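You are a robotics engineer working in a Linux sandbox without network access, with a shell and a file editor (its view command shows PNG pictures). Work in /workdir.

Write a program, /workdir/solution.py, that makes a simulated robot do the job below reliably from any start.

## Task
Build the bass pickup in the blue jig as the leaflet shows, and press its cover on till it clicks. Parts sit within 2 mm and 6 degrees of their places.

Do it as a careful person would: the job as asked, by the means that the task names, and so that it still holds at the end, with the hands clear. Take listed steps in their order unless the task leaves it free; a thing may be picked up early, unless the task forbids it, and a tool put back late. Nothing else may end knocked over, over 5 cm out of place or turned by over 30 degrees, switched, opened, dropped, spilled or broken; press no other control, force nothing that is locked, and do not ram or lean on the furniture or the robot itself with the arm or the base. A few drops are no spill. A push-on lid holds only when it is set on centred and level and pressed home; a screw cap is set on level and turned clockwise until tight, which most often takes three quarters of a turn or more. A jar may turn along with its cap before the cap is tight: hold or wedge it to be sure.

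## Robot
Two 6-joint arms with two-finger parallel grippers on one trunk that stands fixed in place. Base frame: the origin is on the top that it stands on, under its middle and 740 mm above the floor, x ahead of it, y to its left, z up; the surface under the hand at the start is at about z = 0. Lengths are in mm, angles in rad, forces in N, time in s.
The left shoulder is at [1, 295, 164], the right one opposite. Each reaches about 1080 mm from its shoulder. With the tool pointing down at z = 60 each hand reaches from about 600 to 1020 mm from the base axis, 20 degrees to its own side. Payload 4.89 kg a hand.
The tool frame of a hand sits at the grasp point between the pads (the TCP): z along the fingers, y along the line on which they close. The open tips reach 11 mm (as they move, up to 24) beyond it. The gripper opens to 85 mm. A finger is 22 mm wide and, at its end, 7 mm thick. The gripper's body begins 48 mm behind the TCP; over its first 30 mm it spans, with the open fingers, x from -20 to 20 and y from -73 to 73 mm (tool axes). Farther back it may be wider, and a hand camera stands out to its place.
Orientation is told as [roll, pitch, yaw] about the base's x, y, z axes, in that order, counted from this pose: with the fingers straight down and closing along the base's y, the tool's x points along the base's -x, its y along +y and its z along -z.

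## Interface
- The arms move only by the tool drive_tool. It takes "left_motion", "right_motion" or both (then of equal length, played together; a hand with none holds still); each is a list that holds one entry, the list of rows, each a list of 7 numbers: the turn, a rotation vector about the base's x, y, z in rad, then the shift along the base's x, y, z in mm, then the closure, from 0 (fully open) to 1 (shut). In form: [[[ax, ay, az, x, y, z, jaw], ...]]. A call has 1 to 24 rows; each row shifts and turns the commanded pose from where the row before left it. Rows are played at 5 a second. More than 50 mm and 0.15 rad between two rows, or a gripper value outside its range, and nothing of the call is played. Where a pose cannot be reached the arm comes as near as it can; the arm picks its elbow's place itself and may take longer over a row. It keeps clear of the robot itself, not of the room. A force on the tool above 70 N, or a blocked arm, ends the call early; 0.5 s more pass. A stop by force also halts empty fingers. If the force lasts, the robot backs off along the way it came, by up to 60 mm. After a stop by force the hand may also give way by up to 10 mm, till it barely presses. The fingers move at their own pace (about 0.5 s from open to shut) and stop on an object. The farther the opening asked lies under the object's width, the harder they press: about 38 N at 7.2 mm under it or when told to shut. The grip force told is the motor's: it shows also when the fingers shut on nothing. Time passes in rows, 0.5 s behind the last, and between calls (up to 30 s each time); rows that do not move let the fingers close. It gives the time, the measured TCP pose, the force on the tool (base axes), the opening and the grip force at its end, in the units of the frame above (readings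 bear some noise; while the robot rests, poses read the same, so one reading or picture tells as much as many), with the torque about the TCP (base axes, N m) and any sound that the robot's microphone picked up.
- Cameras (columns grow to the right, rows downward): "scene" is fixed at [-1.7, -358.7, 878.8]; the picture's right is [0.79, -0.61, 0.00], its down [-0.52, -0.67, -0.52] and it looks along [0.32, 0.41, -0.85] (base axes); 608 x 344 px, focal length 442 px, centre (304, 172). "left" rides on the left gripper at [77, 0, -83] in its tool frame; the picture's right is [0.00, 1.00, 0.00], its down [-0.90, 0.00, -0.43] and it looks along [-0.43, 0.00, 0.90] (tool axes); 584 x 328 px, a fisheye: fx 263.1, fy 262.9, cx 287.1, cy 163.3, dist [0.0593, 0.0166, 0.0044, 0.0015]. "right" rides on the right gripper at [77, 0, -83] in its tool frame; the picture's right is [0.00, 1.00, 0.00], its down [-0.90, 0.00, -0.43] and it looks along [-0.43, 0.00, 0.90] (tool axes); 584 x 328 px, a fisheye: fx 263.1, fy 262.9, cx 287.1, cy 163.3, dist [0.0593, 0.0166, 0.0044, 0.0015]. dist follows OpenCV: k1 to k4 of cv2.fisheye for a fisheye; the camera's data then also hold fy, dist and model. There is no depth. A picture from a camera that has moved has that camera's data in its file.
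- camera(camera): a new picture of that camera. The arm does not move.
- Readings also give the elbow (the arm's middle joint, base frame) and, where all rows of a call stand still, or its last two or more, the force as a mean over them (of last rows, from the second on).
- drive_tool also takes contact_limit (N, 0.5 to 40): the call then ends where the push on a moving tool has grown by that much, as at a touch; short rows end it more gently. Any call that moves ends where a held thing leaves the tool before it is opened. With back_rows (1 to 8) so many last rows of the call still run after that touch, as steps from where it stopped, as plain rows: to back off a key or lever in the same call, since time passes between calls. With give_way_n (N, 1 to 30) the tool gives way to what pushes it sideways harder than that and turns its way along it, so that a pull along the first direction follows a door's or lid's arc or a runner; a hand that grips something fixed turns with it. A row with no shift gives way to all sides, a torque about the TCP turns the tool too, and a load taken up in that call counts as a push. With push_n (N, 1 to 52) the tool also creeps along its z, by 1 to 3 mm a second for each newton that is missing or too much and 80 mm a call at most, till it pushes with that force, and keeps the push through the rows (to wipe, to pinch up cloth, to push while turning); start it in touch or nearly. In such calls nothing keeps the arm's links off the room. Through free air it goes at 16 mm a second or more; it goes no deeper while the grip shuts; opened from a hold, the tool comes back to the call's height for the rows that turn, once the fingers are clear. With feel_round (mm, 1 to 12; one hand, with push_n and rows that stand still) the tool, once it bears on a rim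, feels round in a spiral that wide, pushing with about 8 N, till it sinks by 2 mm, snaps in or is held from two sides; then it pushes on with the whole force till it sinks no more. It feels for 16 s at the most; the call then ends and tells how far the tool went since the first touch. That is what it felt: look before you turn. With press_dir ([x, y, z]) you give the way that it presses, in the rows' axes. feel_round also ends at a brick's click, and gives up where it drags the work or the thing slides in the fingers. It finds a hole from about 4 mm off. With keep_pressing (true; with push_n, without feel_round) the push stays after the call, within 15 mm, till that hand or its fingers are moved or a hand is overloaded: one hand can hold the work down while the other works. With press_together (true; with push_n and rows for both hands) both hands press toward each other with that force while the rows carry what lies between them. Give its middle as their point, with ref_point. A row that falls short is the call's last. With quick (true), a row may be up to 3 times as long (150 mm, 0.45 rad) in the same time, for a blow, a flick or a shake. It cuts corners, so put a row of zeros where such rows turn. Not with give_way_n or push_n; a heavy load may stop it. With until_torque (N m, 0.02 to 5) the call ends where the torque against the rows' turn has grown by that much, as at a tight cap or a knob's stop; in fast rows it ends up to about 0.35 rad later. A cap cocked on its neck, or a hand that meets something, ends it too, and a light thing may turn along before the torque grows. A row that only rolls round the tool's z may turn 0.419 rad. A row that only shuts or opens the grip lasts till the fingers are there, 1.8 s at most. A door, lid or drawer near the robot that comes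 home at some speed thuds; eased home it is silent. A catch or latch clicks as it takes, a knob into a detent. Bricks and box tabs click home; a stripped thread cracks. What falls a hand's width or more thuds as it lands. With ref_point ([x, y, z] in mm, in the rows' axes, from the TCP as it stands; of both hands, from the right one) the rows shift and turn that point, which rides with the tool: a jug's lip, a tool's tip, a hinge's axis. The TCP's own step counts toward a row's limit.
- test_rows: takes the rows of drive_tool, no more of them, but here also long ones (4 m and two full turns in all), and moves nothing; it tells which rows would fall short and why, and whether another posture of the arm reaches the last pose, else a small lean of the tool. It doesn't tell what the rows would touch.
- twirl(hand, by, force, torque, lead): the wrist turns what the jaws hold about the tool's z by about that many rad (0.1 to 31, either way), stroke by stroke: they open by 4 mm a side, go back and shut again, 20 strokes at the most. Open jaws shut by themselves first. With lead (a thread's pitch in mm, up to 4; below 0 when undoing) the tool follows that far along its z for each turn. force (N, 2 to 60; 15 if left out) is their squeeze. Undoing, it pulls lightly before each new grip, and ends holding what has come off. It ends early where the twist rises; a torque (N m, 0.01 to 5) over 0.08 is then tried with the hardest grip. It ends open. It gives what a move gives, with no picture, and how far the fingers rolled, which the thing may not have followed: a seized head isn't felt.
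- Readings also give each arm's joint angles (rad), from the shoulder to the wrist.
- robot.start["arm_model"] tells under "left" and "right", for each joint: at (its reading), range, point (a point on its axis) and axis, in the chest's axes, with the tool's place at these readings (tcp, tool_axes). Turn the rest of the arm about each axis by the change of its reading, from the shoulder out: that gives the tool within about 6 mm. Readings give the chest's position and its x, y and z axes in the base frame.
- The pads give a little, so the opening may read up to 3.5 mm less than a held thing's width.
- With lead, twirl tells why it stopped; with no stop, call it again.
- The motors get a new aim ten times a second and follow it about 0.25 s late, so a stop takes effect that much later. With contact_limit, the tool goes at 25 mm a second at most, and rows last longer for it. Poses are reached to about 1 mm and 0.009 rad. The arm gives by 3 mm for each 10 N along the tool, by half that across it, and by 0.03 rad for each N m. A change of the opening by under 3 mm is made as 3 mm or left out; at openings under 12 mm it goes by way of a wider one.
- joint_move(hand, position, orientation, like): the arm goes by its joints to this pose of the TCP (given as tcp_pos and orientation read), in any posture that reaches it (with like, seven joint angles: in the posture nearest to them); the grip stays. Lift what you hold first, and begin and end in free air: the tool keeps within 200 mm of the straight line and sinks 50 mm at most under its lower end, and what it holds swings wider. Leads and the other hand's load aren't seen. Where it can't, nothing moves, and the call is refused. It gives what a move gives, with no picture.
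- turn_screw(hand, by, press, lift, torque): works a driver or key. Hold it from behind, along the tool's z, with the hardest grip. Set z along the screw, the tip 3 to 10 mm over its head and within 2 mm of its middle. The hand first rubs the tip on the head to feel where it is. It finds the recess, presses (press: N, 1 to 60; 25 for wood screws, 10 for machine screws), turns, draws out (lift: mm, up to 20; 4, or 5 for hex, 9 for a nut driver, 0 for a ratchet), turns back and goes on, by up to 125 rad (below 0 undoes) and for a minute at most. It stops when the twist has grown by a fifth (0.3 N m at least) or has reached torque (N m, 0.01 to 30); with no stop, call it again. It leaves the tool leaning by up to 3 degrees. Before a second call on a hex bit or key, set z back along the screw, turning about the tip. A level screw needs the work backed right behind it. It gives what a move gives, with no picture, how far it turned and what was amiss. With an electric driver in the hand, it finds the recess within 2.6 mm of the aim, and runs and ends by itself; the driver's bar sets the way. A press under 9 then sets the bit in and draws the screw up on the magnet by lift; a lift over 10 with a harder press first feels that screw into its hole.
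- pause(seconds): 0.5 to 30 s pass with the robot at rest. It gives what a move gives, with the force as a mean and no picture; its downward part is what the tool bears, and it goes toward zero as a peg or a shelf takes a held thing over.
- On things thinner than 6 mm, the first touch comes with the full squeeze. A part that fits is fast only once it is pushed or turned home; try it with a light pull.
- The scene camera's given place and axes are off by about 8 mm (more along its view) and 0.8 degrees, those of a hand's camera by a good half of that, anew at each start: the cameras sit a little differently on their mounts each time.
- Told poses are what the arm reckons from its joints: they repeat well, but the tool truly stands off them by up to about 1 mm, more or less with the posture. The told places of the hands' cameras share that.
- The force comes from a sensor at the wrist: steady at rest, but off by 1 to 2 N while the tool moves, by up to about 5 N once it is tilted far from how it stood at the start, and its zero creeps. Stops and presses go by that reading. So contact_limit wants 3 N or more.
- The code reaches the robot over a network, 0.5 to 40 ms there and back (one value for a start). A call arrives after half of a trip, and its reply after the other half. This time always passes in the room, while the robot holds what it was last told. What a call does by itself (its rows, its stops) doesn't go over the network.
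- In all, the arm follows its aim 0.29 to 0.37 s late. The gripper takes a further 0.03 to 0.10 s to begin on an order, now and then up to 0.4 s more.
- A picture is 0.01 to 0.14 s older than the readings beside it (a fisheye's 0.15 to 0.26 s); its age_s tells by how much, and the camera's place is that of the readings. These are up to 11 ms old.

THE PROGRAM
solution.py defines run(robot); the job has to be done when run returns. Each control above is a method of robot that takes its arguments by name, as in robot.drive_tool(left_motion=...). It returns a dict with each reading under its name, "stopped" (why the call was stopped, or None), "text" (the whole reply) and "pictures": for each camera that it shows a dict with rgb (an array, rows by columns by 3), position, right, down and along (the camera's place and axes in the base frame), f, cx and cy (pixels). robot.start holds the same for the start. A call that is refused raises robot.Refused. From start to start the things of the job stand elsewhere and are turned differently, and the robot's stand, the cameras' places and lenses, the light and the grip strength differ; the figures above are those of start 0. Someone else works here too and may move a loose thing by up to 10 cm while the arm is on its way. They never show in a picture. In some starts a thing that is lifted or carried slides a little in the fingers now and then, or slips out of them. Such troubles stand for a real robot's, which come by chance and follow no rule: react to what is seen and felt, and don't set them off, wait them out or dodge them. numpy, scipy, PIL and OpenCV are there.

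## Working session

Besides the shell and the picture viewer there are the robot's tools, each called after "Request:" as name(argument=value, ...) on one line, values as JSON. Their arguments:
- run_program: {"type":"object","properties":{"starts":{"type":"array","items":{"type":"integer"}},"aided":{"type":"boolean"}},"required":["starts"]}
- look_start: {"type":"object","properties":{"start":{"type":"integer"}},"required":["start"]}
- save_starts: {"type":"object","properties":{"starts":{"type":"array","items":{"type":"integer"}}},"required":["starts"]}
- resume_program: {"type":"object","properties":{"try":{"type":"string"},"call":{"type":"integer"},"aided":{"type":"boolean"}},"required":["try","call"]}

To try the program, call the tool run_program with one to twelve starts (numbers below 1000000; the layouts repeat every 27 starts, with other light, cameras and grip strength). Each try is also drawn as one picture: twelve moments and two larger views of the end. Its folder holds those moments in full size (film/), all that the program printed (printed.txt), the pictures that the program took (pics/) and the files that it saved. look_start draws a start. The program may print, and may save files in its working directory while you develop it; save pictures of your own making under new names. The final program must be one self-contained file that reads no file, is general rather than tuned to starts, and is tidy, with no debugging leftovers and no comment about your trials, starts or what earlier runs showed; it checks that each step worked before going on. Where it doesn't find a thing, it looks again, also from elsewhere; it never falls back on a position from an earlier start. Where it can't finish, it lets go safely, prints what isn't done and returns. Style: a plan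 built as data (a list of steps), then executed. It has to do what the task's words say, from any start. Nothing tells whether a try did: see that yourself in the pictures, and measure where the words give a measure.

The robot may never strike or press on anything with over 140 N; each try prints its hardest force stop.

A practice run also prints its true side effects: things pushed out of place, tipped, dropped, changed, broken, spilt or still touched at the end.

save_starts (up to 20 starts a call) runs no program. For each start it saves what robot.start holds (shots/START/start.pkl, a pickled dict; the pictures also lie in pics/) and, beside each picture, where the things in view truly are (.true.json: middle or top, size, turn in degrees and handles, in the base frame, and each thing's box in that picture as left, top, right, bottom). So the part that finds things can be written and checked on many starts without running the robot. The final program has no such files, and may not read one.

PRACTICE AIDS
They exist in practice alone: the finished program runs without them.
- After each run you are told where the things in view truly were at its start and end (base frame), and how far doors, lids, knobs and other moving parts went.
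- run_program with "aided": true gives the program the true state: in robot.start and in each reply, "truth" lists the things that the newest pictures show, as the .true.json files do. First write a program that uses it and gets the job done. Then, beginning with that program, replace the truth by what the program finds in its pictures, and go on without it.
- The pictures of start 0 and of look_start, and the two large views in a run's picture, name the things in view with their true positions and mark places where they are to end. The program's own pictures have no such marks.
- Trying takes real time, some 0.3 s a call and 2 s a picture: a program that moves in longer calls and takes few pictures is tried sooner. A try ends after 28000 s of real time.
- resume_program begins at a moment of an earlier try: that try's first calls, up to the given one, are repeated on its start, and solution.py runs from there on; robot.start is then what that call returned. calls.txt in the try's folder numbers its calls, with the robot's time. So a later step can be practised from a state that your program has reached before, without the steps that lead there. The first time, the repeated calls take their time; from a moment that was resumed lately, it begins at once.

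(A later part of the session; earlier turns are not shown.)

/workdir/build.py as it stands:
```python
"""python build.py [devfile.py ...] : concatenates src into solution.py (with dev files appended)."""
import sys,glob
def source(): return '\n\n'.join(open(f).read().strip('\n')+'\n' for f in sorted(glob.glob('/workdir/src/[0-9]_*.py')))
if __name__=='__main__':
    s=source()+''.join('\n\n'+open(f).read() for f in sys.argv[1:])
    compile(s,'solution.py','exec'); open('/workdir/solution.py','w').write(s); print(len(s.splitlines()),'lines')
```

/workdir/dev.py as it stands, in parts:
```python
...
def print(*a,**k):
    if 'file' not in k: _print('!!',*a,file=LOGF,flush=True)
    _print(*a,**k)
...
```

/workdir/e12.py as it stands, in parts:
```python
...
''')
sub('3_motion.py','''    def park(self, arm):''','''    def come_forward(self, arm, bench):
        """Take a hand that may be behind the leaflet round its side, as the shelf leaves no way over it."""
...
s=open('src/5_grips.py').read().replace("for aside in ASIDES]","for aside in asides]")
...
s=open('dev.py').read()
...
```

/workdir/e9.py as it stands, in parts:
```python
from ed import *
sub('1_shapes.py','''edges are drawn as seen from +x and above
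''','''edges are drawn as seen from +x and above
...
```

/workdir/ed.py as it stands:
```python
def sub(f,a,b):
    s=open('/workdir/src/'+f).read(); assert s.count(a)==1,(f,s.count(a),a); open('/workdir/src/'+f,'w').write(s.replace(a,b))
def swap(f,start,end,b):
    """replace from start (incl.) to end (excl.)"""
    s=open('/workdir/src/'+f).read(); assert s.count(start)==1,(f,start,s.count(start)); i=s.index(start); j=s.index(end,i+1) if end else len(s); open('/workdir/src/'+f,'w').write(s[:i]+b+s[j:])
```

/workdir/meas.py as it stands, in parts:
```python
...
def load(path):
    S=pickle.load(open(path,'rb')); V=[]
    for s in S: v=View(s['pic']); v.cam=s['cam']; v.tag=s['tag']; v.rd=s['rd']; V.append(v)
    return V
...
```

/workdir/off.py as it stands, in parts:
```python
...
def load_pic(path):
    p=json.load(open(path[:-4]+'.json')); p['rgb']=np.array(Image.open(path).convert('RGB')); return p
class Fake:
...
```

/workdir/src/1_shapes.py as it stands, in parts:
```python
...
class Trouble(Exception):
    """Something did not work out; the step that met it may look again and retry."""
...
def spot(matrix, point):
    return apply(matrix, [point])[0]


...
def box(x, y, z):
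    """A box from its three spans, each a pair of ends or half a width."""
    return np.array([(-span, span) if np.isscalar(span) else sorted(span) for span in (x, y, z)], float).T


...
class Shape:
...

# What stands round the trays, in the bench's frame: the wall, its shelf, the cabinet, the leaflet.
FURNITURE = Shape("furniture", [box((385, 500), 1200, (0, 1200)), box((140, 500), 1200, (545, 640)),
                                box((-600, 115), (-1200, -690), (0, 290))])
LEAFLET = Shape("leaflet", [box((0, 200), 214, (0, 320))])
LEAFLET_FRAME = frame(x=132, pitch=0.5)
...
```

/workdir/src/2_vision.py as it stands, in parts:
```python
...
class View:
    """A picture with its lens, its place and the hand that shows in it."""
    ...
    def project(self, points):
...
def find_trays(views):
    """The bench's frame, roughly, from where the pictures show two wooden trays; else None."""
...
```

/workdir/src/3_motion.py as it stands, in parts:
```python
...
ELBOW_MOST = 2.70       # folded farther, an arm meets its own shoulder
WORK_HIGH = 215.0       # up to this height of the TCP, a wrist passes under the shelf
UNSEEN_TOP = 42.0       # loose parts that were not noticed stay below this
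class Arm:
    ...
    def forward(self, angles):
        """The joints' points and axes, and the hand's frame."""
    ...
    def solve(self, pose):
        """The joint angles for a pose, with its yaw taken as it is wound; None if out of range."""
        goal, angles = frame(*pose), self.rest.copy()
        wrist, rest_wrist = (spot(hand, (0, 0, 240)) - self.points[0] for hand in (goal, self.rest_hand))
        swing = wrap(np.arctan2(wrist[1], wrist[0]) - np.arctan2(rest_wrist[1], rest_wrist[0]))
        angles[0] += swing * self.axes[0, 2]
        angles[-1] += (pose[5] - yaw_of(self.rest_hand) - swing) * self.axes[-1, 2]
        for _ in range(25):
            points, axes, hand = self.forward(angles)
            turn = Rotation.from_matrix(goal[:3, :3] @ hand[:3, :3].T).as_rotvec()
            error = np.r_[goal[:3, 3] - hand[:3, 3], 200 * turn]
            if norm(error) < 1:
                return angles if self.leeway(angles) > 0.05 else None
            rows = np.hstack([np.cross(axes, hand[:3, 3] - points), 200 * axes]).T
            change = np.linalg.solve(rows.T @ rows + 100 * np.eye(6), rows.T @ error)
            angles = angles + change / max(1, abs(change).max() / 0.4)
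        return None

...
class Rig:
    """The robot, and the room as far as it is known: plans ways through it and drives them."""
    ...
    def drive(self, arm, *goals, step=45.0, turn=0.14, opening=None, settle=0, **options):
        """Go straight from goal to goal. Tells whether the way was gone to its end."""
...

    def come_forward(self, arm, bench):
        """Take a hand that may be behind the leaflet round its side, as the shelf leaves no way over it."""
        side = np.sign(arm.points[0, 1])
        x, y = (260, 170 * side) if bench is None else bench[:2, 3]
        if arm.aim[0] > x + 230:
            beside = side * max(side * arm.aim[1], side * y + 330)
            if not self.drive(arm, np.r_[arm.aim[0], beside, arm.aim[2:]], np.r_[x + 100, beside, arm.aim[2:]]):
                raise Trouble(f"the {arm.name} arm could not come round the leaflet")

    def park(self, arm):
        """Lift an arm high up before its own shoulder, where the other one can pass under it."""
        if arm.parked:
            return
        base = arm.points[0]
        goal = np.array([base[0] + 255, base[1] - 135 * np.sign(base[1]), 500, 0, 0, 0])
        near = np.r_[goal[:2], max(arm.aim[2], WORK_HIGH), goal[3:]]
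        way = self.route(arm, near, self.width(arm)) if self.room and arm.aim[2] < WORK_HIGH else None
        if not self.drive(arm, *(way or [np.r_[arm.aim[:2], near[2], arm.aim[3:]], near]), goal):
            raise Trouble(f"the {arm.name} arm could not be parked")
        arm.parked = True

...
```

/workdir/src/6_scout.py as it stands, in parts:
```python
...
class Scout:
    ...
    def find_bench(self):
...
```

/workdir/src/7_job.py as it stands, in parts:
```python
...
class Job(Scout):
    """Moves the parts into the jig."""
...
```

Request:
run_program(starts=[0])

```text
start 0: the program ran to its end; ended at 25 s after 24 calls; force stops 0; side effects: none; picture: runs/023_start0/film.png
truly, at the start (base frame, mm): blue pickup jig middle [310.0, 135.0, 17.0], turned -90.0 degrees; brass baseplate middle [410.0, 340.0, 25.0], turned -90.0 degrees; white spacer frame middle [297.0, 340.0, 18.0], turned -90.0 degrees; grey magnet bar middle [215.0, 340.0, 18.0], turned -90.0 degrees; copper-wound coil middle [303.0, -70.0, 15.0], turned -90.0 degrees; white spacer frame middle [341.0, 340.0, 18.0], turned -90.0 degrees; grey magnet bar middle [257.0, 340.0, 18.0], turned -90.0 degrees; copper-wound coil middle [355.0, -70.0, 15.0], turned -90.0 degrees; steel pole piece middle [239.0, 27.0, 10.0], turned 98.0 degrees; steel pole piece middle [267.0, 27.0, 10.0], turned 48.0 degrees; steel pole piece middle [63.0, -203.0, 10.0], turned -16.0 degrees; steel pole piece middle [187.0, -120.0, 18.0], turned -76.0 degrees; steel pole piece middle [258.0, -219.0, 10.0], turned 32.0 degrees; steel pole piece middle [291.0, 19.0, 10.0], turned 91.0 degrees; steel pole piece middle [343.0, 22.0, 10.0], turned -42.0 degrees; steel pole piece middle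 [164.0, -204.0, 10.0], turned 15.0 degrees
truly, at the end (base frame, mm): blue pickup jig middle [310.0, 135.0, 17.0], turned -90.0 degrees; brass baseplate middle [410.0, 340.0, 25.0], turned -90.0 degrees; white spacer frame middle [297.0, 340.0, 18.0], turned -90.0 degrees; grey magnet bar middle [215.0, 340.0, 18.0], turned -90.0 degrees; copper-wound coil middle [303.0, -70.0, 15.0], turned -90.0 degrees; white spacer frame middle [341.0, 340.0, 18.0], turned -90.0 degrees; grey magnet bar middle [257.0, 340.0, 18.0], turned -90.0 degrees; copper-wound coil middle [355.0, -70.0, 15.0], turned -90.0 degrees; steel pole piece middle [239.0, 27.0, 10.0], turned 98.0 degrees; steel pole piece middle [267.0, 27.0, 10.0], turned 48.0 degrees; steel pole piece middle [187.0, -120.0, 18.0], turned -76.0 degrees; steel pole piece middle [258.0, -219.0, 10.0], turned 32.0 degrees; steel pole piece middle [343.0, 22.0, 10.0], turned -42.0 degrees; steel pole piece middle [164.0, -204.0, 10.0], turned 15.0 degrees; steel pole piece middle [198.0, -187.0, 10.0], turned -176.0 degrees; black pickup cover middle [417.0, -70.0, 19.0], turned -90.0 degrees
right -200 330 True None
right -200 480 True None
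right -30 330 True None
right -30 480 True None
left 380 330 False None
left 380 480 False None
left 200 330 False stopped in row 1 (left hand): the arm was blocked (arm near the robot's body); the commanded pose is now the measured one
left 200 480 False stopped in row 1 (left hand): the arm was blocked (arm near the robot's body); the commanded pose is now the measured one
left 60 330 False stopped in row 1 (left hand): the arm was blocked (arm near the robot's body); the commanded pose is now the measured one
left 60 480 False stopped in row 1 (left hand): the arm was blocked (arm near the robot's body); the commanded pose is now the measured one
```

```bash
cd /workdir && ls runs/023_start0/pics; python - <<'EOF'
import cv2,numpy as np,glob
fs=sorted(f for f in glob.glob('runs/023_start0/pics/*.png') if '/000_' not in f)[:6]
ims=[cv2.imread(f) for f in fs]
cv2.imwrite('v/a.png',np.vstack([np.hstack(ims[0:2]),np.hstack(ims[2:4]),np.hstack(ims[4:6])]))
EOF
```

```text
000_left.json
000_left.png
000_right.json
000_right.png
000_scene.json
000_scene.png
005_right.json
005_right.png
007_right.json
007_right.png
010_right.json
010_right.png
012_right.json
012_right.png
016_left.json
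016_left.png
018_left.json
018_left.png
020_left.json
020_left.png
022_left.json
022_left.png
024_left.json
024_left.png
026_left.json
026_left.png
```

View /workdir/v/a.png

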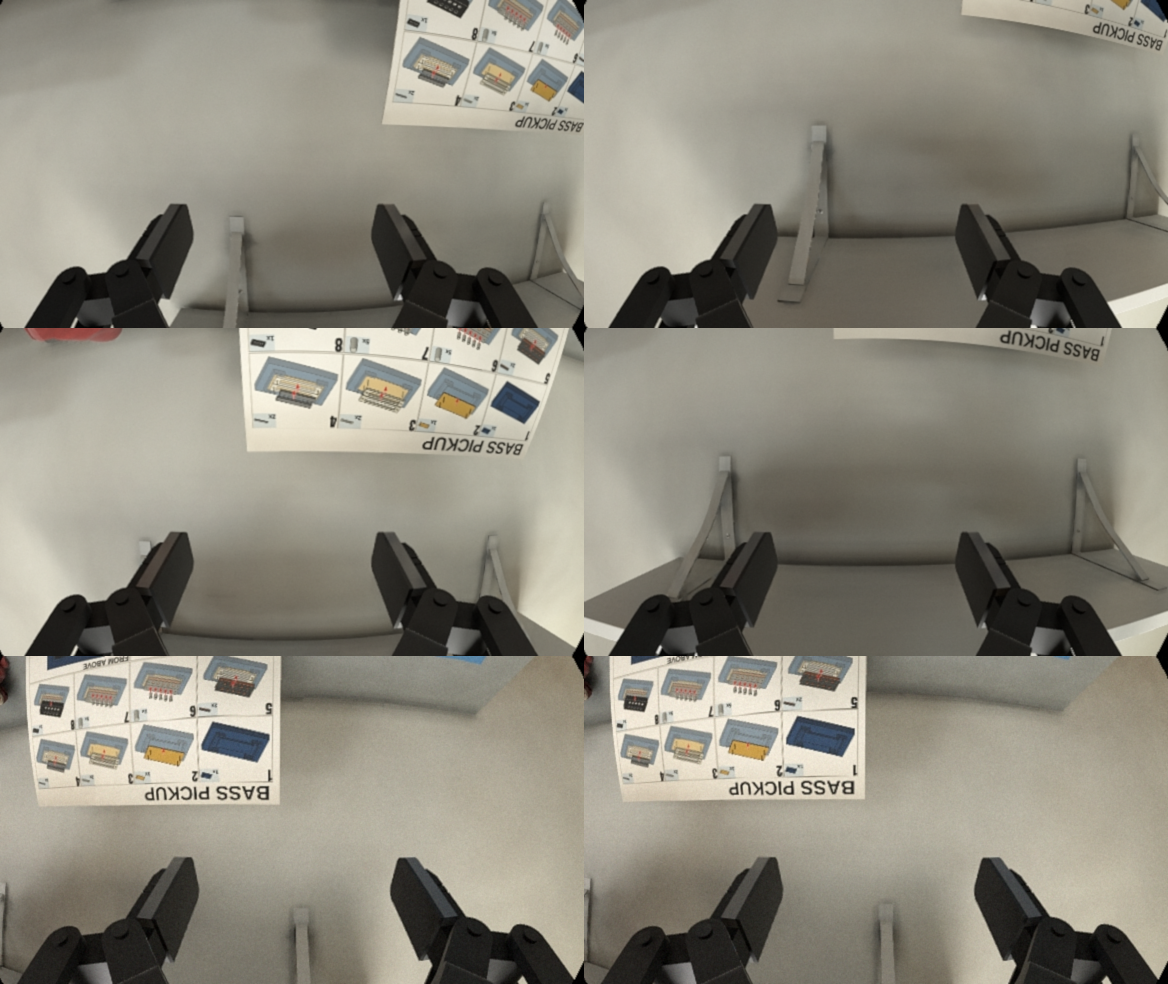

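```bash
cd /workdir && cat > t70.py <<'EOF'
from rep import *
from scipy.optimize import least_squares
V={k:View(load_pic(f'runs/023_start0/pics/{k:03d}_{n}.png')) for k,n in ((5,'right'),(7,'right'),(10,'right'),(12,'right'),(16,'left'))}
def tri(obs,x0=(700,0,500),fix=None):
    f=lambda p: np.concatenate([V[k].project(p[None])[0]-px for k,px in obs.items()]+([[(p[fix[0]]-fix[1])]] if fix else []))
    r=least_squares(f,x0); return r.x.round(), r.fun.round(1)
print('R bottom',tri({5:(236,224),7:(234,132),10:(145,219),12:(141,135)}))
print('L bottom',tri({5:(545,205),7:(552,135),10:(492,212),12:(498,136),16:(301,259)}))
print('R corner',tri({7:(236,237),12:(143,234)}))
print('L corner',tri({7:(548,218),12:(497,230)}))
print('R front',tri({7:(206,298)},fix=(1,-270)))
print('L front',tri({12:(571,258)},fix=(1,400)))
print('leaflet top R',tri({5:(383,124),7:(378,15),10:(248,123),12:(250,11),16:(38,150)}))
print('leaflet top L',tri({10:(523,128),12:(521,35),16:(280,147)}))
EOF
python t70.py; python - <<'EOF'
import cv2,numpy as np,glob
a=cv2.imread('/workdir/runs/023_start0/pics/012_right.png'); b=cv2.imread('/workdir/runs/023_start0/pics/007_right.png')
cv2.imwrite('/workdir/v/a.png',cv2.resize(np.vstack([a[100:],b[100:]]),None,fx=2.5,fy=2.5,interpolation=cv2.INTER_CUBIC))
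EOF
```

```text
R bottom (array([ 694., -284.,  420.]), array([ 0.2, -0.9,  0.2,  0.4, -0.2,  0.4, -0.3,  0. ]))
L bottom (array([698., 378., 418.]), array([ 1.2,  0.9, -0.8,  3.3,  0.4, -0.5, -0.3, -0.6, -0.3, -2.2]))
R corner (array([ 679., -283.,  591.]), array([-0. ,  0.9,  0.1, -1. ]))
L corner (array([700., 397., 605.]), array([ 0.4,  2.6, -0.3, -2.3]))
R front (array([ 470., -270.,  570.]), array([-0., -0.,  0.]))
L front (array([528., 400., 604.]), array([0., 0., 0.]))
leaflet top R (array([594., -78., 264.]), array([ 0.4,  0.3,  0.5, -2.1, -1.3,  0.7, -0.6, -1.5,  2.7,  3.4]))
leaflet top L (array([600., 346., 258.]), array([ 1.7, -0.3, -1.6,  0.9, -0.2, -0.3]))
```

View /workdir/v/a.png

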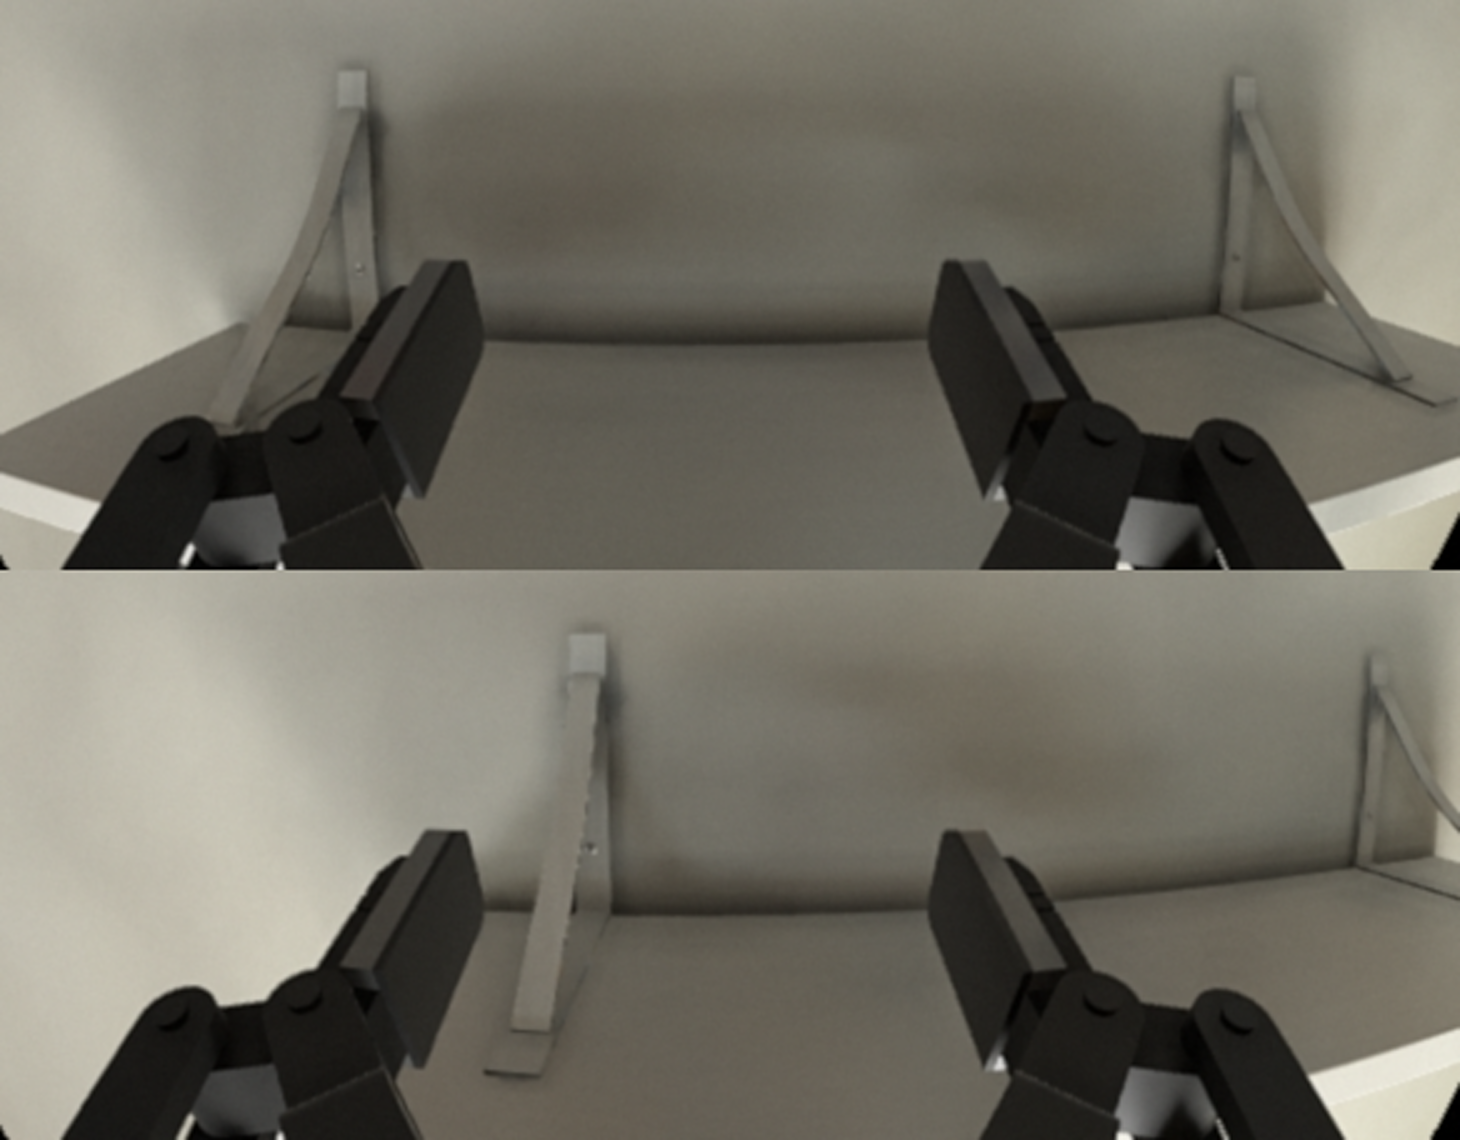

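```bash
cd /workdir && grep -l 'leant\|hardest press' runs/01[6-9]*/log.txt runs/02*/log.txt; for f in $(grep -l 'leant' runs/01[6-9]*/log.txt runs/02*/log.txt); do echo $f; grep -m2 'leant' $f | cut -c1-300; done
```

```text
runs/022_start114/log.txt
runs/022_start117/log.txt
runs/022_start114/log.txt
   #1 l n15 d [-235.4  380.4    0. ]  -> [638.1 319.7 247.2] [ -4  -2 -14] F [-0.7  0.2  0.5] w 85.3 stopped in row 8 (left hand): the arm was blocked (hand on something outside); the commanded pose is now the measured one ['the left wrist leant on something, up to 41 N', 'hardest press of base, tru
runs/022_start117/log.txt
   #1 l n10 d [-168.1  261.3    0. ]  -> [621.4 285.5 278.7] [ 2 -2 -8] F [0.3 0.5 0.2] w 85.2 stopped in row 5 (left hand): the arm was blocked (hand on something outside); the commanded pose is now the measured one ['the left wrist leant on something, up to 34 N', 'stops so far: 1']
   #2 r n9 d [-151.87   25.88  174.6 ]  -> [ 315.  -284.3  499. ] [ 2 -2  0] F [ 0.2 -0.2  0.2] w 85.2  ['the left wrist leant on something, up to 22 N', 'stops so far: 1']
```

Request:
save_starts(starts=[1000,1001,1002,1003,1004,1005,1006,1007,1008,1009,1010,1011,1012,1013,1014,1015,1016,1017,1018,1019])

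```text
shots/1000: start.pkl, pics/000_scene.true.json, pics/000_right.true.json, pics/000_left.true.json
shots/1001: start.pkl, pics/000_scene.true.json, pics/000_right.true.json, pics/000_left.true.json
shots/1002: start.pkl, pics/000_scene.true.json, pics/000_right.true.json, pics/000_left.true.json
shots/1003: start.pkl, pics/000_scene.true.json, pics/000_right.true.json, pics/000_left.true.json
shots/1004: start.pkl, pics/000_scene.true.json, pics/000_right.true.json, pics/000_left.true.json
shots/1005: start.pkl, pics/000_scene.true.json, pics/000_right.true.json, pics/000_left.true.json
shots/1006: start.pkl, pics/000_scene.true.json, pics/000_right.true.json, pics/000_left.true.json
shots/1007: start.pkl, pics/000_scene.true.json, pics/000_right.true.json, pics/000_left.true.json
shots/1008: start.pkl, pics/000_scene.true.json, pics/000_right.true.json, pics/000_left.true.json
shots/1009: start.pkl, pics/000_scene.true.json, pics/000_right.true.json, pics/000_left.true.json
shots/1010: start.pkl, pics/000_scene.true.json, pics/000_right.true.json, pics/000_left.true.json
shots/1011: start.pkl, pics/000_scene.true.json, pics/000_right.true.json, pics/000_left.true.json
shots/1012: start.pkl, pics/000_scene.true.json, pics/000_right.true.json, pics/000_left.true.json
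shots/1013: start.pkl, pics/000_scene.true.json, pics/000_right.true.json, pics/000_left.true.json
shots/1014: start.pkl, pics/000_scene.true.json, pics/000_right.true.json, pics/000_left.true.json
shots/1015: start.pkl, pics/000_scene.true.json, pics/000_right.true.json, pics/000_left.true.json
shots/1016: start.pkl, pics/000_scene.true.json, pics/000_right.true.json, pics/000_left.true.json
shots/1017: start.pkl, pics/000_scene.true.json, pics/000_right.true.json, pics/000_left.true.json
shots/1018: start.pkl, pics/000_scene.true.json, pics/000_right.true.json, pics/000_left.true.json
shots/1019: start.pkl, pics/000_scene.true.json, pics/000_right.true.json, pics/000_left.true.json
```

Request:
save_starts(starts=[1020,1021,1022,1023,1024,1025,1026,1027,1028,1029,1030,1031,1032,1033,1034,1035,1036,1037,1038,1039])

```text
shots/1020: start.pkl, pics/000_scene.true.json, pics/000_right.true.json, pics/000_left.true.json
shots/1021: start.pkl, pics/000_scene.true.json, pics/000_right.true.json, pics/000_left.true.json
shots/1022: start.pkl, pics/000_scene.true.json, pics/000_right.true.json, pics/000_left.true.json
shots/1023: start.pkl, pics/000_scene.true.json, pics/000_right.true.json, pics/000_left.true.json
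shots/1024: start.pkl, pics/000_scene.true.json, pics/000_right.true.json, pics/000_left.true.json
shots/1025: start.pkl, pics/000_scene.true.json, pics/000_right.true.json, pics/000_left.true.json
shots/1026: start.pkl, pics/000_scene.true.json, pics/000_right.true.json, pics/000_left.true.json
shots/1027: start.pkl, pics/000_scene.true.json, pics/000_right.true.json, pics/000_left.true.json
shots/1028: start.pkl, pics/000_scene.true.json, pics/000_right.true.json, pics/000_left.true.json
shots/1029: start.pkl, pics/000_scene.true.json, pics/000_right.true.json, pics/000_left.true.json
shots/1030: start.pkl, pics/000_scene.true.json, pics/000_right.true.json, pics/000_left.true.json
shots/1031: start.pkl, pics/000_scene.true.json, pics/000_right.true.json, pics/000_left.true.json
shots/1032: start.pkl, pics/000_scene.true.json, pics/000_right.true.json, pics/000_left.true.json
shots/1033: start.pkl, pics/000_scene.true.json, pics/000_right.true.json, pics/000_left.true.json
shots/1034: start.pkl, pics/000_scene.true.json, pics/000_right.true.json, pics/000_left.true.json
shots/1035: start.pkl, pics/000_scene.true.json, pics/000_right.true.json, pics/000_left.true.json
shots/1036: start.pkl, pics/000_scene.true.json, pics/000_right.true.json, pics/000_left.true.json
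shots/1037: start.pkl, pics/000_scene.true.json, pics/000_right.true.json, pics/000_left.true.json
shots/1038: start.pkl, pics/000_scene.true.json, pics/000_right.true.json, pics/000_left.true.json
shots/1039: start.pkl, pics/000_scene.true.json, pics/000_right.true.json, pics/000_left.true.json
```

Request:
save_starts(starts=[1040,1041,1042,1043,1044,1045,1046,1047,1048,1049,1050,1051,1052,1053,1054,1055,1056,1057,114,117])

```text
shots/1040: start.pkl, pics/000_scene.true.json, pics/000_right.true.json, pics/000_left.true.json
shots/1041: start.pkl, pics/000_scene.true.json, pics/000_right.true.json, pics/000_left.true.json
shots/1042: start.pkl, pics/000_scene.true.json, pics/000_right.true.json, pics/000_left.true.json
shots/1043: start.pkl, pics/000_scene.true.json, pics/000_right.true.json, pics/000_left.true.json
shots/1044: start.pkl, pics/000_scene.true.json, pics/000_right.true.json, pics/000_left.true.json
shots/1045: start.pkl, pics/000_scene.true.json, pics/000_right.true.json, pics/000_left.true.json
shots/1046: start.pkl, pics/000_scene.true.json, pics/000_right.true.json, pics/000_left.true.json
shots/1047: start.pkl, pics/000_scene.true.json, pics/000_right.true.json, pics/000_left.true.json
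shots/1048: start.pkl, pics/000_scene.true.json, pics/000_right.true.json, pics/000_left.true.json
shots/1049: start.pkl, pics/000_scene.true.json, pics/000_right.true.json, pics/000_left.true.json
shots/1050: start.pkl, pics/000_scene.true.json, pics/000_right.true.json, pics/000_left.true.json
shots/1051: start.pkl, pics/000_scene.true.json, pics/000_right.true.json, pics/000_left.true.json
shots/1052: start.pkl, pics/000_scene.true.json, pics/000_right.true.json, pics/000_left.true.json
shots/1053: start.pkl, pics/000_scene.true.json, pics/000_right.true.json, pics/000_left.true.json
shots/1054: start.pkl, pics/000_scene.true.json, pics/000_right.true.json, pics/000_left.true.json
shots/1055: start.pkl, pics/000_scene.true.json, pics/000_right.true.json, pics/000_left.true.json
shots/1056: start.pkl, pics/000_scene.true.json, pics/000_right.true.json, pics/000_left.true.json
shots/1057: start.pkl, pics/000_scene.true.json, pics/000_right.true.json, pics/000_left.true.json
shots/114: start.pkl, pics/000_scene.true.json, pics/000_right.true.json, pics/000_left.true.json
shots/117: start.pkl, pics/000_scene.true.json, pics/000_right.true.json, pics/000_left.true.json
```

```bash
cd /workdir && cat > t71.py <<'EOF'
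from rep import *
import json
B={}
rows=[]
for d in sorted(glob.glob('shots/*'),key=lambda d:int(d.split('/')[1])):
    n=int(d.split('/')[1]); s=pickle.load(open(d+'/start.pkl','rb'))
    rig=Rig(Fake(s)); p=s['pictures']
    place=find_trays([View(p['scene'])]+[View(p[k],a) for k,a in rig.arms.items()])
    b=None if place is None else place[:2,3]
    rows.append((n,b,np.array(s['left_tcp_pos']),np.array(s['right_tcp_pos']),np.abs([s['left_orientation'],s['right_orientation']]).max()))
pickle.dump(rows,open('startposes.pkl','wb'))
for n,b,l,r,o in sorted(rows,key=lambda r:r[0]%27):
    if b is None: print(n,n%27,'NONE',l,r); continue
    print(n,n%27,b.round(),'L',(l-np.r_[b,0]).round(),'R',(r-np.r_[b,0]).round(),round(o,2),'<<<' if max(l[0],r[0])-b[0]>230 else '')
EOF
python t71.py
```

```text
0 0 [320. 140.] L [ 48. -14. 350.] R [ 104. -353.  300.] 0.01 
1026 0 [325. 150.] L [ 54. -65. 329.] R [ 166. -419.  274.] 0.0 
1053 0 [325. 145.] L [222. -19. 254.] R [ 318. -476.  275.] 0.0 <<<
1 1 [360.  85.] L [ 26. -45. 317.] R [ 200. -466.  276.] 0.0 
1000 1 [360.  80.] L [103.  23. 321.] R [ 194. -563.  290.] 0.0 
1027 1 [365.  90.] L [104. -20. 292.] R [  92. -417.  322.] 0.0 
1054 1 [365.  80.] L [102.   2. 334.] R [ 190. -560.  259.] 0.0 
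2 2 [315. 135.] L [ 57. -23. 340.] R [  46. -276.  315.] 0.0 
1001 2 [320. 125.] L [223.  14. 284.] R [  33. -286.  319.] 0.0 
1028 2 [325. 140.] L [ 50. -38. 334.] R [ 155. -431.  293.] 0.0 
1055 2 [320. 140.] L [ 52. -28. 324.] R [ 170. -414.  289.] 0.0 
3 3 [355.  80.] L [171. 116. 252.] R [  56. -318.  315.] 0.0 
1002 3 [365.  80.] L [160. 118. 293.] R [  96. -399.  310.] 0.0 
1029 3 [370.  95.] L [183.   0. 277.] R [  49. -318.  324.] 0.0 
1056 3 [370.  85.] L [234. 109. 281.] R [  55. -296.  344.] 0.0 <<<
4 4 [350. -65.] L [ 34.   6. 339.] R [ 165. -525.  260.] 0.0 
1003 4 [365. -70.] L [ 21.  25. 348.] R [ 126. -457.  247.] 0.0 
1030 4 [370. -60.] L [224.  37. 272.] R [ -91. -698.  252.] 0.0 
1057 4 [360. -65.] L [ 28.  38. 335.] R [ -59. -709.  328.] 0.0 
5 5 [360.  90.] L [114. -75. 298.] R [ 220. -627.  331.] 0.0 
1004 5 [365.  80.] L [ 20. -28. 353.] R [ 208. -546.  264.] 0.0 
1031 5 [350.  80.] L [266.  41. 247.] R [  94. -422.  309.] 0.0 <<<
6 6 [305. 140.] L [165. -72. 290.] R [  87. -409.  339.] 0.0 
114 6 [310. 145.] L [330. -50. 249.] R [ 211. -519.  259.] 0.0 <<<
1005 6 [315. 125.] L [ 71. -84. 329.] R [ 295. -505.  276.] 0.0 <<<
1032 6 [305. 120.] L [ 80. -71. 340.] R [  94. -378.  345.] 0.0 
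7 7 [ 375. -160.] L [100. 158. 274.] R [  14. -299.  347.] 0.0 
1006 7 [ 345. -175.] L [129. 148. 266.] R [-180. -630.  292.] 0.0 
1033 7 [ 370. -185.] L [ 95.  92. 288.] R [-230. -601.  352.] 0.0 
8 8 [ 360. -105.] L [114.  71. 267.] R [ -58. -670.  337.] 0.0 
1007 8 [ 360. -110.] L [ 24.  53. 288.] R [  14. -308.  355.] 0.0 
1034 8 [ 370. -120.] L [ 16.  79. 300.] R [ -60. -663.  258.] 0.0 
9 9 [355.  55.] L [196.  50. 270.] R [  42. -315.  352.] 0.0 
117 9 [355.  75.] L [268.  69. 280.] R [ 112. -386.  325.] 0.0 <<<
1008 9 [355. 120.] L [195.  -9. 282.] R [ 163. -445.  254.] 0.0 
1035 9 [375.  80.] L [240.  13. 280.] R [  72. -418.  333.] 0.0 <<<
10 10 [310. 135.] L [ 57.  -8. 337.] R [ 108. -361.  316.] 0.0 
1009 10 [315. 130.] L [ 50.   3. 343.] R [  86. -384.  319.] 0.0 
1036 10 [300. 145.] L [229.  43. 287.] R [ 105. -393.  310.] 0.0 
11 11 [365.  95.] L [192. -29. 285.] R [ 121. -374.  276.] 0.0 
1010 11 [355.  80.] L [101.  52. 305.] R [ 131. -360.  296.] 0.0 
1037 11 [355.  80.] L [112.   3. 324.] R [ 129. -364.  294.] 0.0 
12 12 [365.  95.] L [178.  45. 285.] R [ 100. -483.  333.] 0.0 
1011 12 [385.  85.] L [  2. -48. 317.] R [ 181. -492.  292.] 0.0 
1038 12 [370.  90.] L [ 90.  28. 333.] R [ 249. -609.  278.] 0.0 <<<
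13 13 [370. 110.] L [ 16. -71. 325.] R [ 283. -553.  282.] 0.0 <<<
1012 13 [350.  85.] L [108.  39. 337.] R [ 150. -488.  261.] 0.0 
1039 13 [355.  85.] L [202. -17. 284.] R [ 252. -483.  259.] 0.0 <<<
14 14 [315. 155.] L [203.  60. 269.] R [ 203. -369.  282.] 0.0 
1013 14 [295. 160.] L [ 78. -50. 298.] R [ 124. -384.  297.] 0.0 
1040 14 [310. 135.] L [216.  59. 263.] R [  35. -314.  342.] 0.0 
15 15 [310. 135.] L [ 35.  44. 334.] R [ 200. -367.  282.] 0.0 
1014 15 [320. 145.] L [ 35.  14. 329.] R [  24. -325.  329.] 0.0 
1041 15 [300. 145.] L [ 50.  23. 305.] R [ 248. -377.  282.] 0.0 <<<
16 16 [295. 135.] L [ 88. -74. 351.] R [  95. -405.  353.] 0.0 
1015 16 [290. 120.] L [250.  32. 256.] R [ 100. -390.  332.] 0.0 <<<
1042 16 [310. 135.] L [ 73. -71. 309.] R [ 194. -380.  264.] 0.0 
17 17 [310. 135.] L [ 66. -38. 300.] R [  84. -398.  337.] 0.0 
1016 17 [325. 135.] L [213.  25. 249.] R [ 183. -374.  254.] 0.0 
1043 17 [305. 125.] L [ 67. -13. 299.] R [ 185. -399.  248.] 0.0 
18 18 [320. 135.] L [204.  66. 266.] R [  32. -299.  335.] 0.0 
1017 18 [310. 135.] L [ 52.   7. 345.] R [  49. -282.  323.] 0.01 
1044 18 [300. 145.] L [154.  -7. 294.] R [  58. -296.  310.] 0.0 
19 19 [310. 135.] L [ 57.  -8. 340.] R [ 100. -375.  310.] 0.0 
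1018 19 [310. 130.] L [216.  66. 249.] R [  51. -274.  327.] 0.0 
1045 19 [300. 125.] L [ 56.  29. 333.] R [  54. -285.  305.] 0.0 
20 20 [375.  80.] L [ 12. -44. 308.] R [  30. -328.  317.] 0.0 
1019 20 [375.  80.] L [179.   8. 246.] R [  56. -439.  318.] 0.0 
1046 20 [365.  80.] L [ 93.  43. 316.] R [ 234. -601.  303.] 0.0 <<<
21 21 [370. 100.] L [175.  32. 290.] R [ 271. -526.  280.] 0.0 <<<
1020 21 [370.  90.] L [103. -50. 300.] R [  40. -473.  338.] 0.0 
1047 21 [365.  80.] L [104.  -5. 295.] R [  78. -424.  348.] 0.0 
22 22 [360.  75.] L [109.  -1. 323.] R [ 118. -458.  258.] 0.0 
1021 22 [365. 100.] L [ 99.   1. 338.] R [  68. -457.  334.] 0.0 
1048 22 [345.  75.] L [125.  -5. 297.] R [  98. -419.  303.] 0.0 
23 23 [300. 135.] L [ 87. -96. 306.] R [  83. -417.  318.] 0.0 
1022 23 [315. 130.] L [156. -69. 284.] R [  54. -429.  308.] 0.0 
1049 23 [330. 135.] L [267.  43. 278.] R [ 307. -612.  283.] 0.0 <<<
24 24 [315. 115.] L [210.  86. 290.] R [ 156. -420.  254.] 0.0 
1023 24 [315. 150.] L [209.  51. 248.] R [  94. -392.  306.] 0.0 
1050 24 [330. 135.] L [ 51. -61. 348.] R [ 168. -392.  257.] 0.0 
25 25 [315. 140.] L [ 32.  36. 348.] R [ 219. -312.  287.] 0.0 
1024 25 [295. 125.] L [ 56.  41. 349.] R [ 124. -347.  311.] 0.0 
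1051 25 [330. 145.] L [ 25.  13. 329.] R [  37. -272.  324.] 0.0 
26 26 [310. 135.] L [ 71. -61. 301.] R [  86. -398.  321.] 0.0 
1025 26 [320. 120.] L [234. -29. 260.] R [ 237. -508.  252.] 0.0 <<<
1052 26 [310. 135.] L [ 64. -32. 349.] R [ 112. -354.  304.] 0.0 
```

```bash
cd /workdir && cat > e14.py <<'EOF'
from ed import *
swap('3_motion.py',"    def come_forward(self, arm, bench):","    def park(self, arm):",
'''    def come_forward(self, arm, bench):
        """Take a hand out from under the shelf. The wrist leads at the height that it has, so that the
        fingers rise over the leaflet if they are behind it."""
        x, y, z, *_, yaw = arm.aim
        middle = 300 if bench is None else bench[0, 3]
        swing = [(x, y, max(z, 260) + WRIST_HIGH * (1 - np.cos(lean)), 0, -lean, yaw) for lean in (0.2, 0.45, 0.7)]
        if x > middle + 170 and not self.drive(arm, *swing, (middle + 60, y, 250, 0, 0, yaw), step=35, turn=0.1):
            raise Trouble(f"the {arm.name} arm could not come out from under the shelf")

''')
sub('3_motion.py',"WORK_HIGH = 215.0 ","WRIST_HIGH = 260.0      # from the TCP to the middle of the wrist\nWORK_HIGH = 215.0 ")
sub('3_motion.py',"spot(hand, (0, 0, 240))","spot(hand, (0, 0, WRIST_HIGH))")
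sub('1_shapes.py','''# What stands round the trays, in the bench's frame: the wall, its shelf, the cabinet, the leaflet.
FURNITURE = Shape("furniture", [box((385, 500), 1200, (0, 1200)), box((140, 500), 1200, (545, 640)),
                                box((-600, 115), (-1200, -690), (0, 290))])
''','''# What stands round the trays, in the bench's frame: the wall, its shelf on brackets, the cabinet, the leaflet.
BRACKETS = [box((x, 385), (y - 10, y + 10), (z, 545)) for y in (-419, 243) for x, z in ((280, 480), (340, 410))]
FURNITURE = Shape("furniture", [box((385, 500), 1200, (0, 1200)), box((140, 500), 1200, (545, 640)), *BRACKETS,
                                box((-600, 115), (-1200, -690), (0, 290))])
''')
EOF
python e14.py && python - <<'EOF'
from rep import *
s=pickle.load(open('shots/114/start.pkl','rb')); rig=Rig(Fake(s)); a=rig.arms['left']
p,ax,h=a.forward(a.solve(a.aim)); print(p.round(),ax.round(2),h[:3,3])
for pose in ([638,95,324,0,-.7,0],[370,95,250,0,0,0]):
    q=a.solve(np.array(pose,float)); print(q); print(a.forward(q)[0].round())
EOF
cat > explore.py <<'EOF'
def run(robot):
    job=Job(robot); old=robot.drive_tool
    class S:
        start=robot.start; Refused=robot.Refused
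        def __getattr__(s,n):
            def f(**k):
                r=getattr(robot,n)(**k)
                if n=='drive_tool':
                    ex=[l for l in r['text'].splitlines() if not l.startswith(('time','left_','right_','chest','right joints','left joints'))]
                    if ex: print(ex)
                return r
            return f
    job.rig.robot=S()
    job.find_bench(); print('ok',job.rig.bench.position)
EOF
python build.py explore.py
```

```text
[[ 60. 420. 164.]
 [ 18. 289. 164.]
 [215. 363. 556.]
 [584. 246. 491.]
 [545. 125. 491.]
 [640.  95. 391.]] [[ 0.    0.   -1.  ]
 [ 0.3   0.95  0.  ]
 [ 0.3   0.95  0.  ]
 [-0.3  -0.95  0.  ]
 [ 0.95 -0.3   0.  ]
 [-0.    0.    1.  ]] [640.49  94.56 248.5 ]
[0.4  0.16 1.76 2.58 1.83 0.31]
[[ 60. 420. 164.]
 [  6. 293. 164.]
 [120. 387. 584.]
 [459. 243. 448.]
 [409. 126. 448.]
 [546.  95. 433.]]
[ 0.51 -0.12  1.94  1.81  1.57  0.51]
[[ 60. 420. 164.]
 [ -7. 300. 164.]
 [ 11. 439. 586.]
 [344. 255. 492.]
 [282. 144. 492.]
 [370.  95. 392.]]
2111 lines
```

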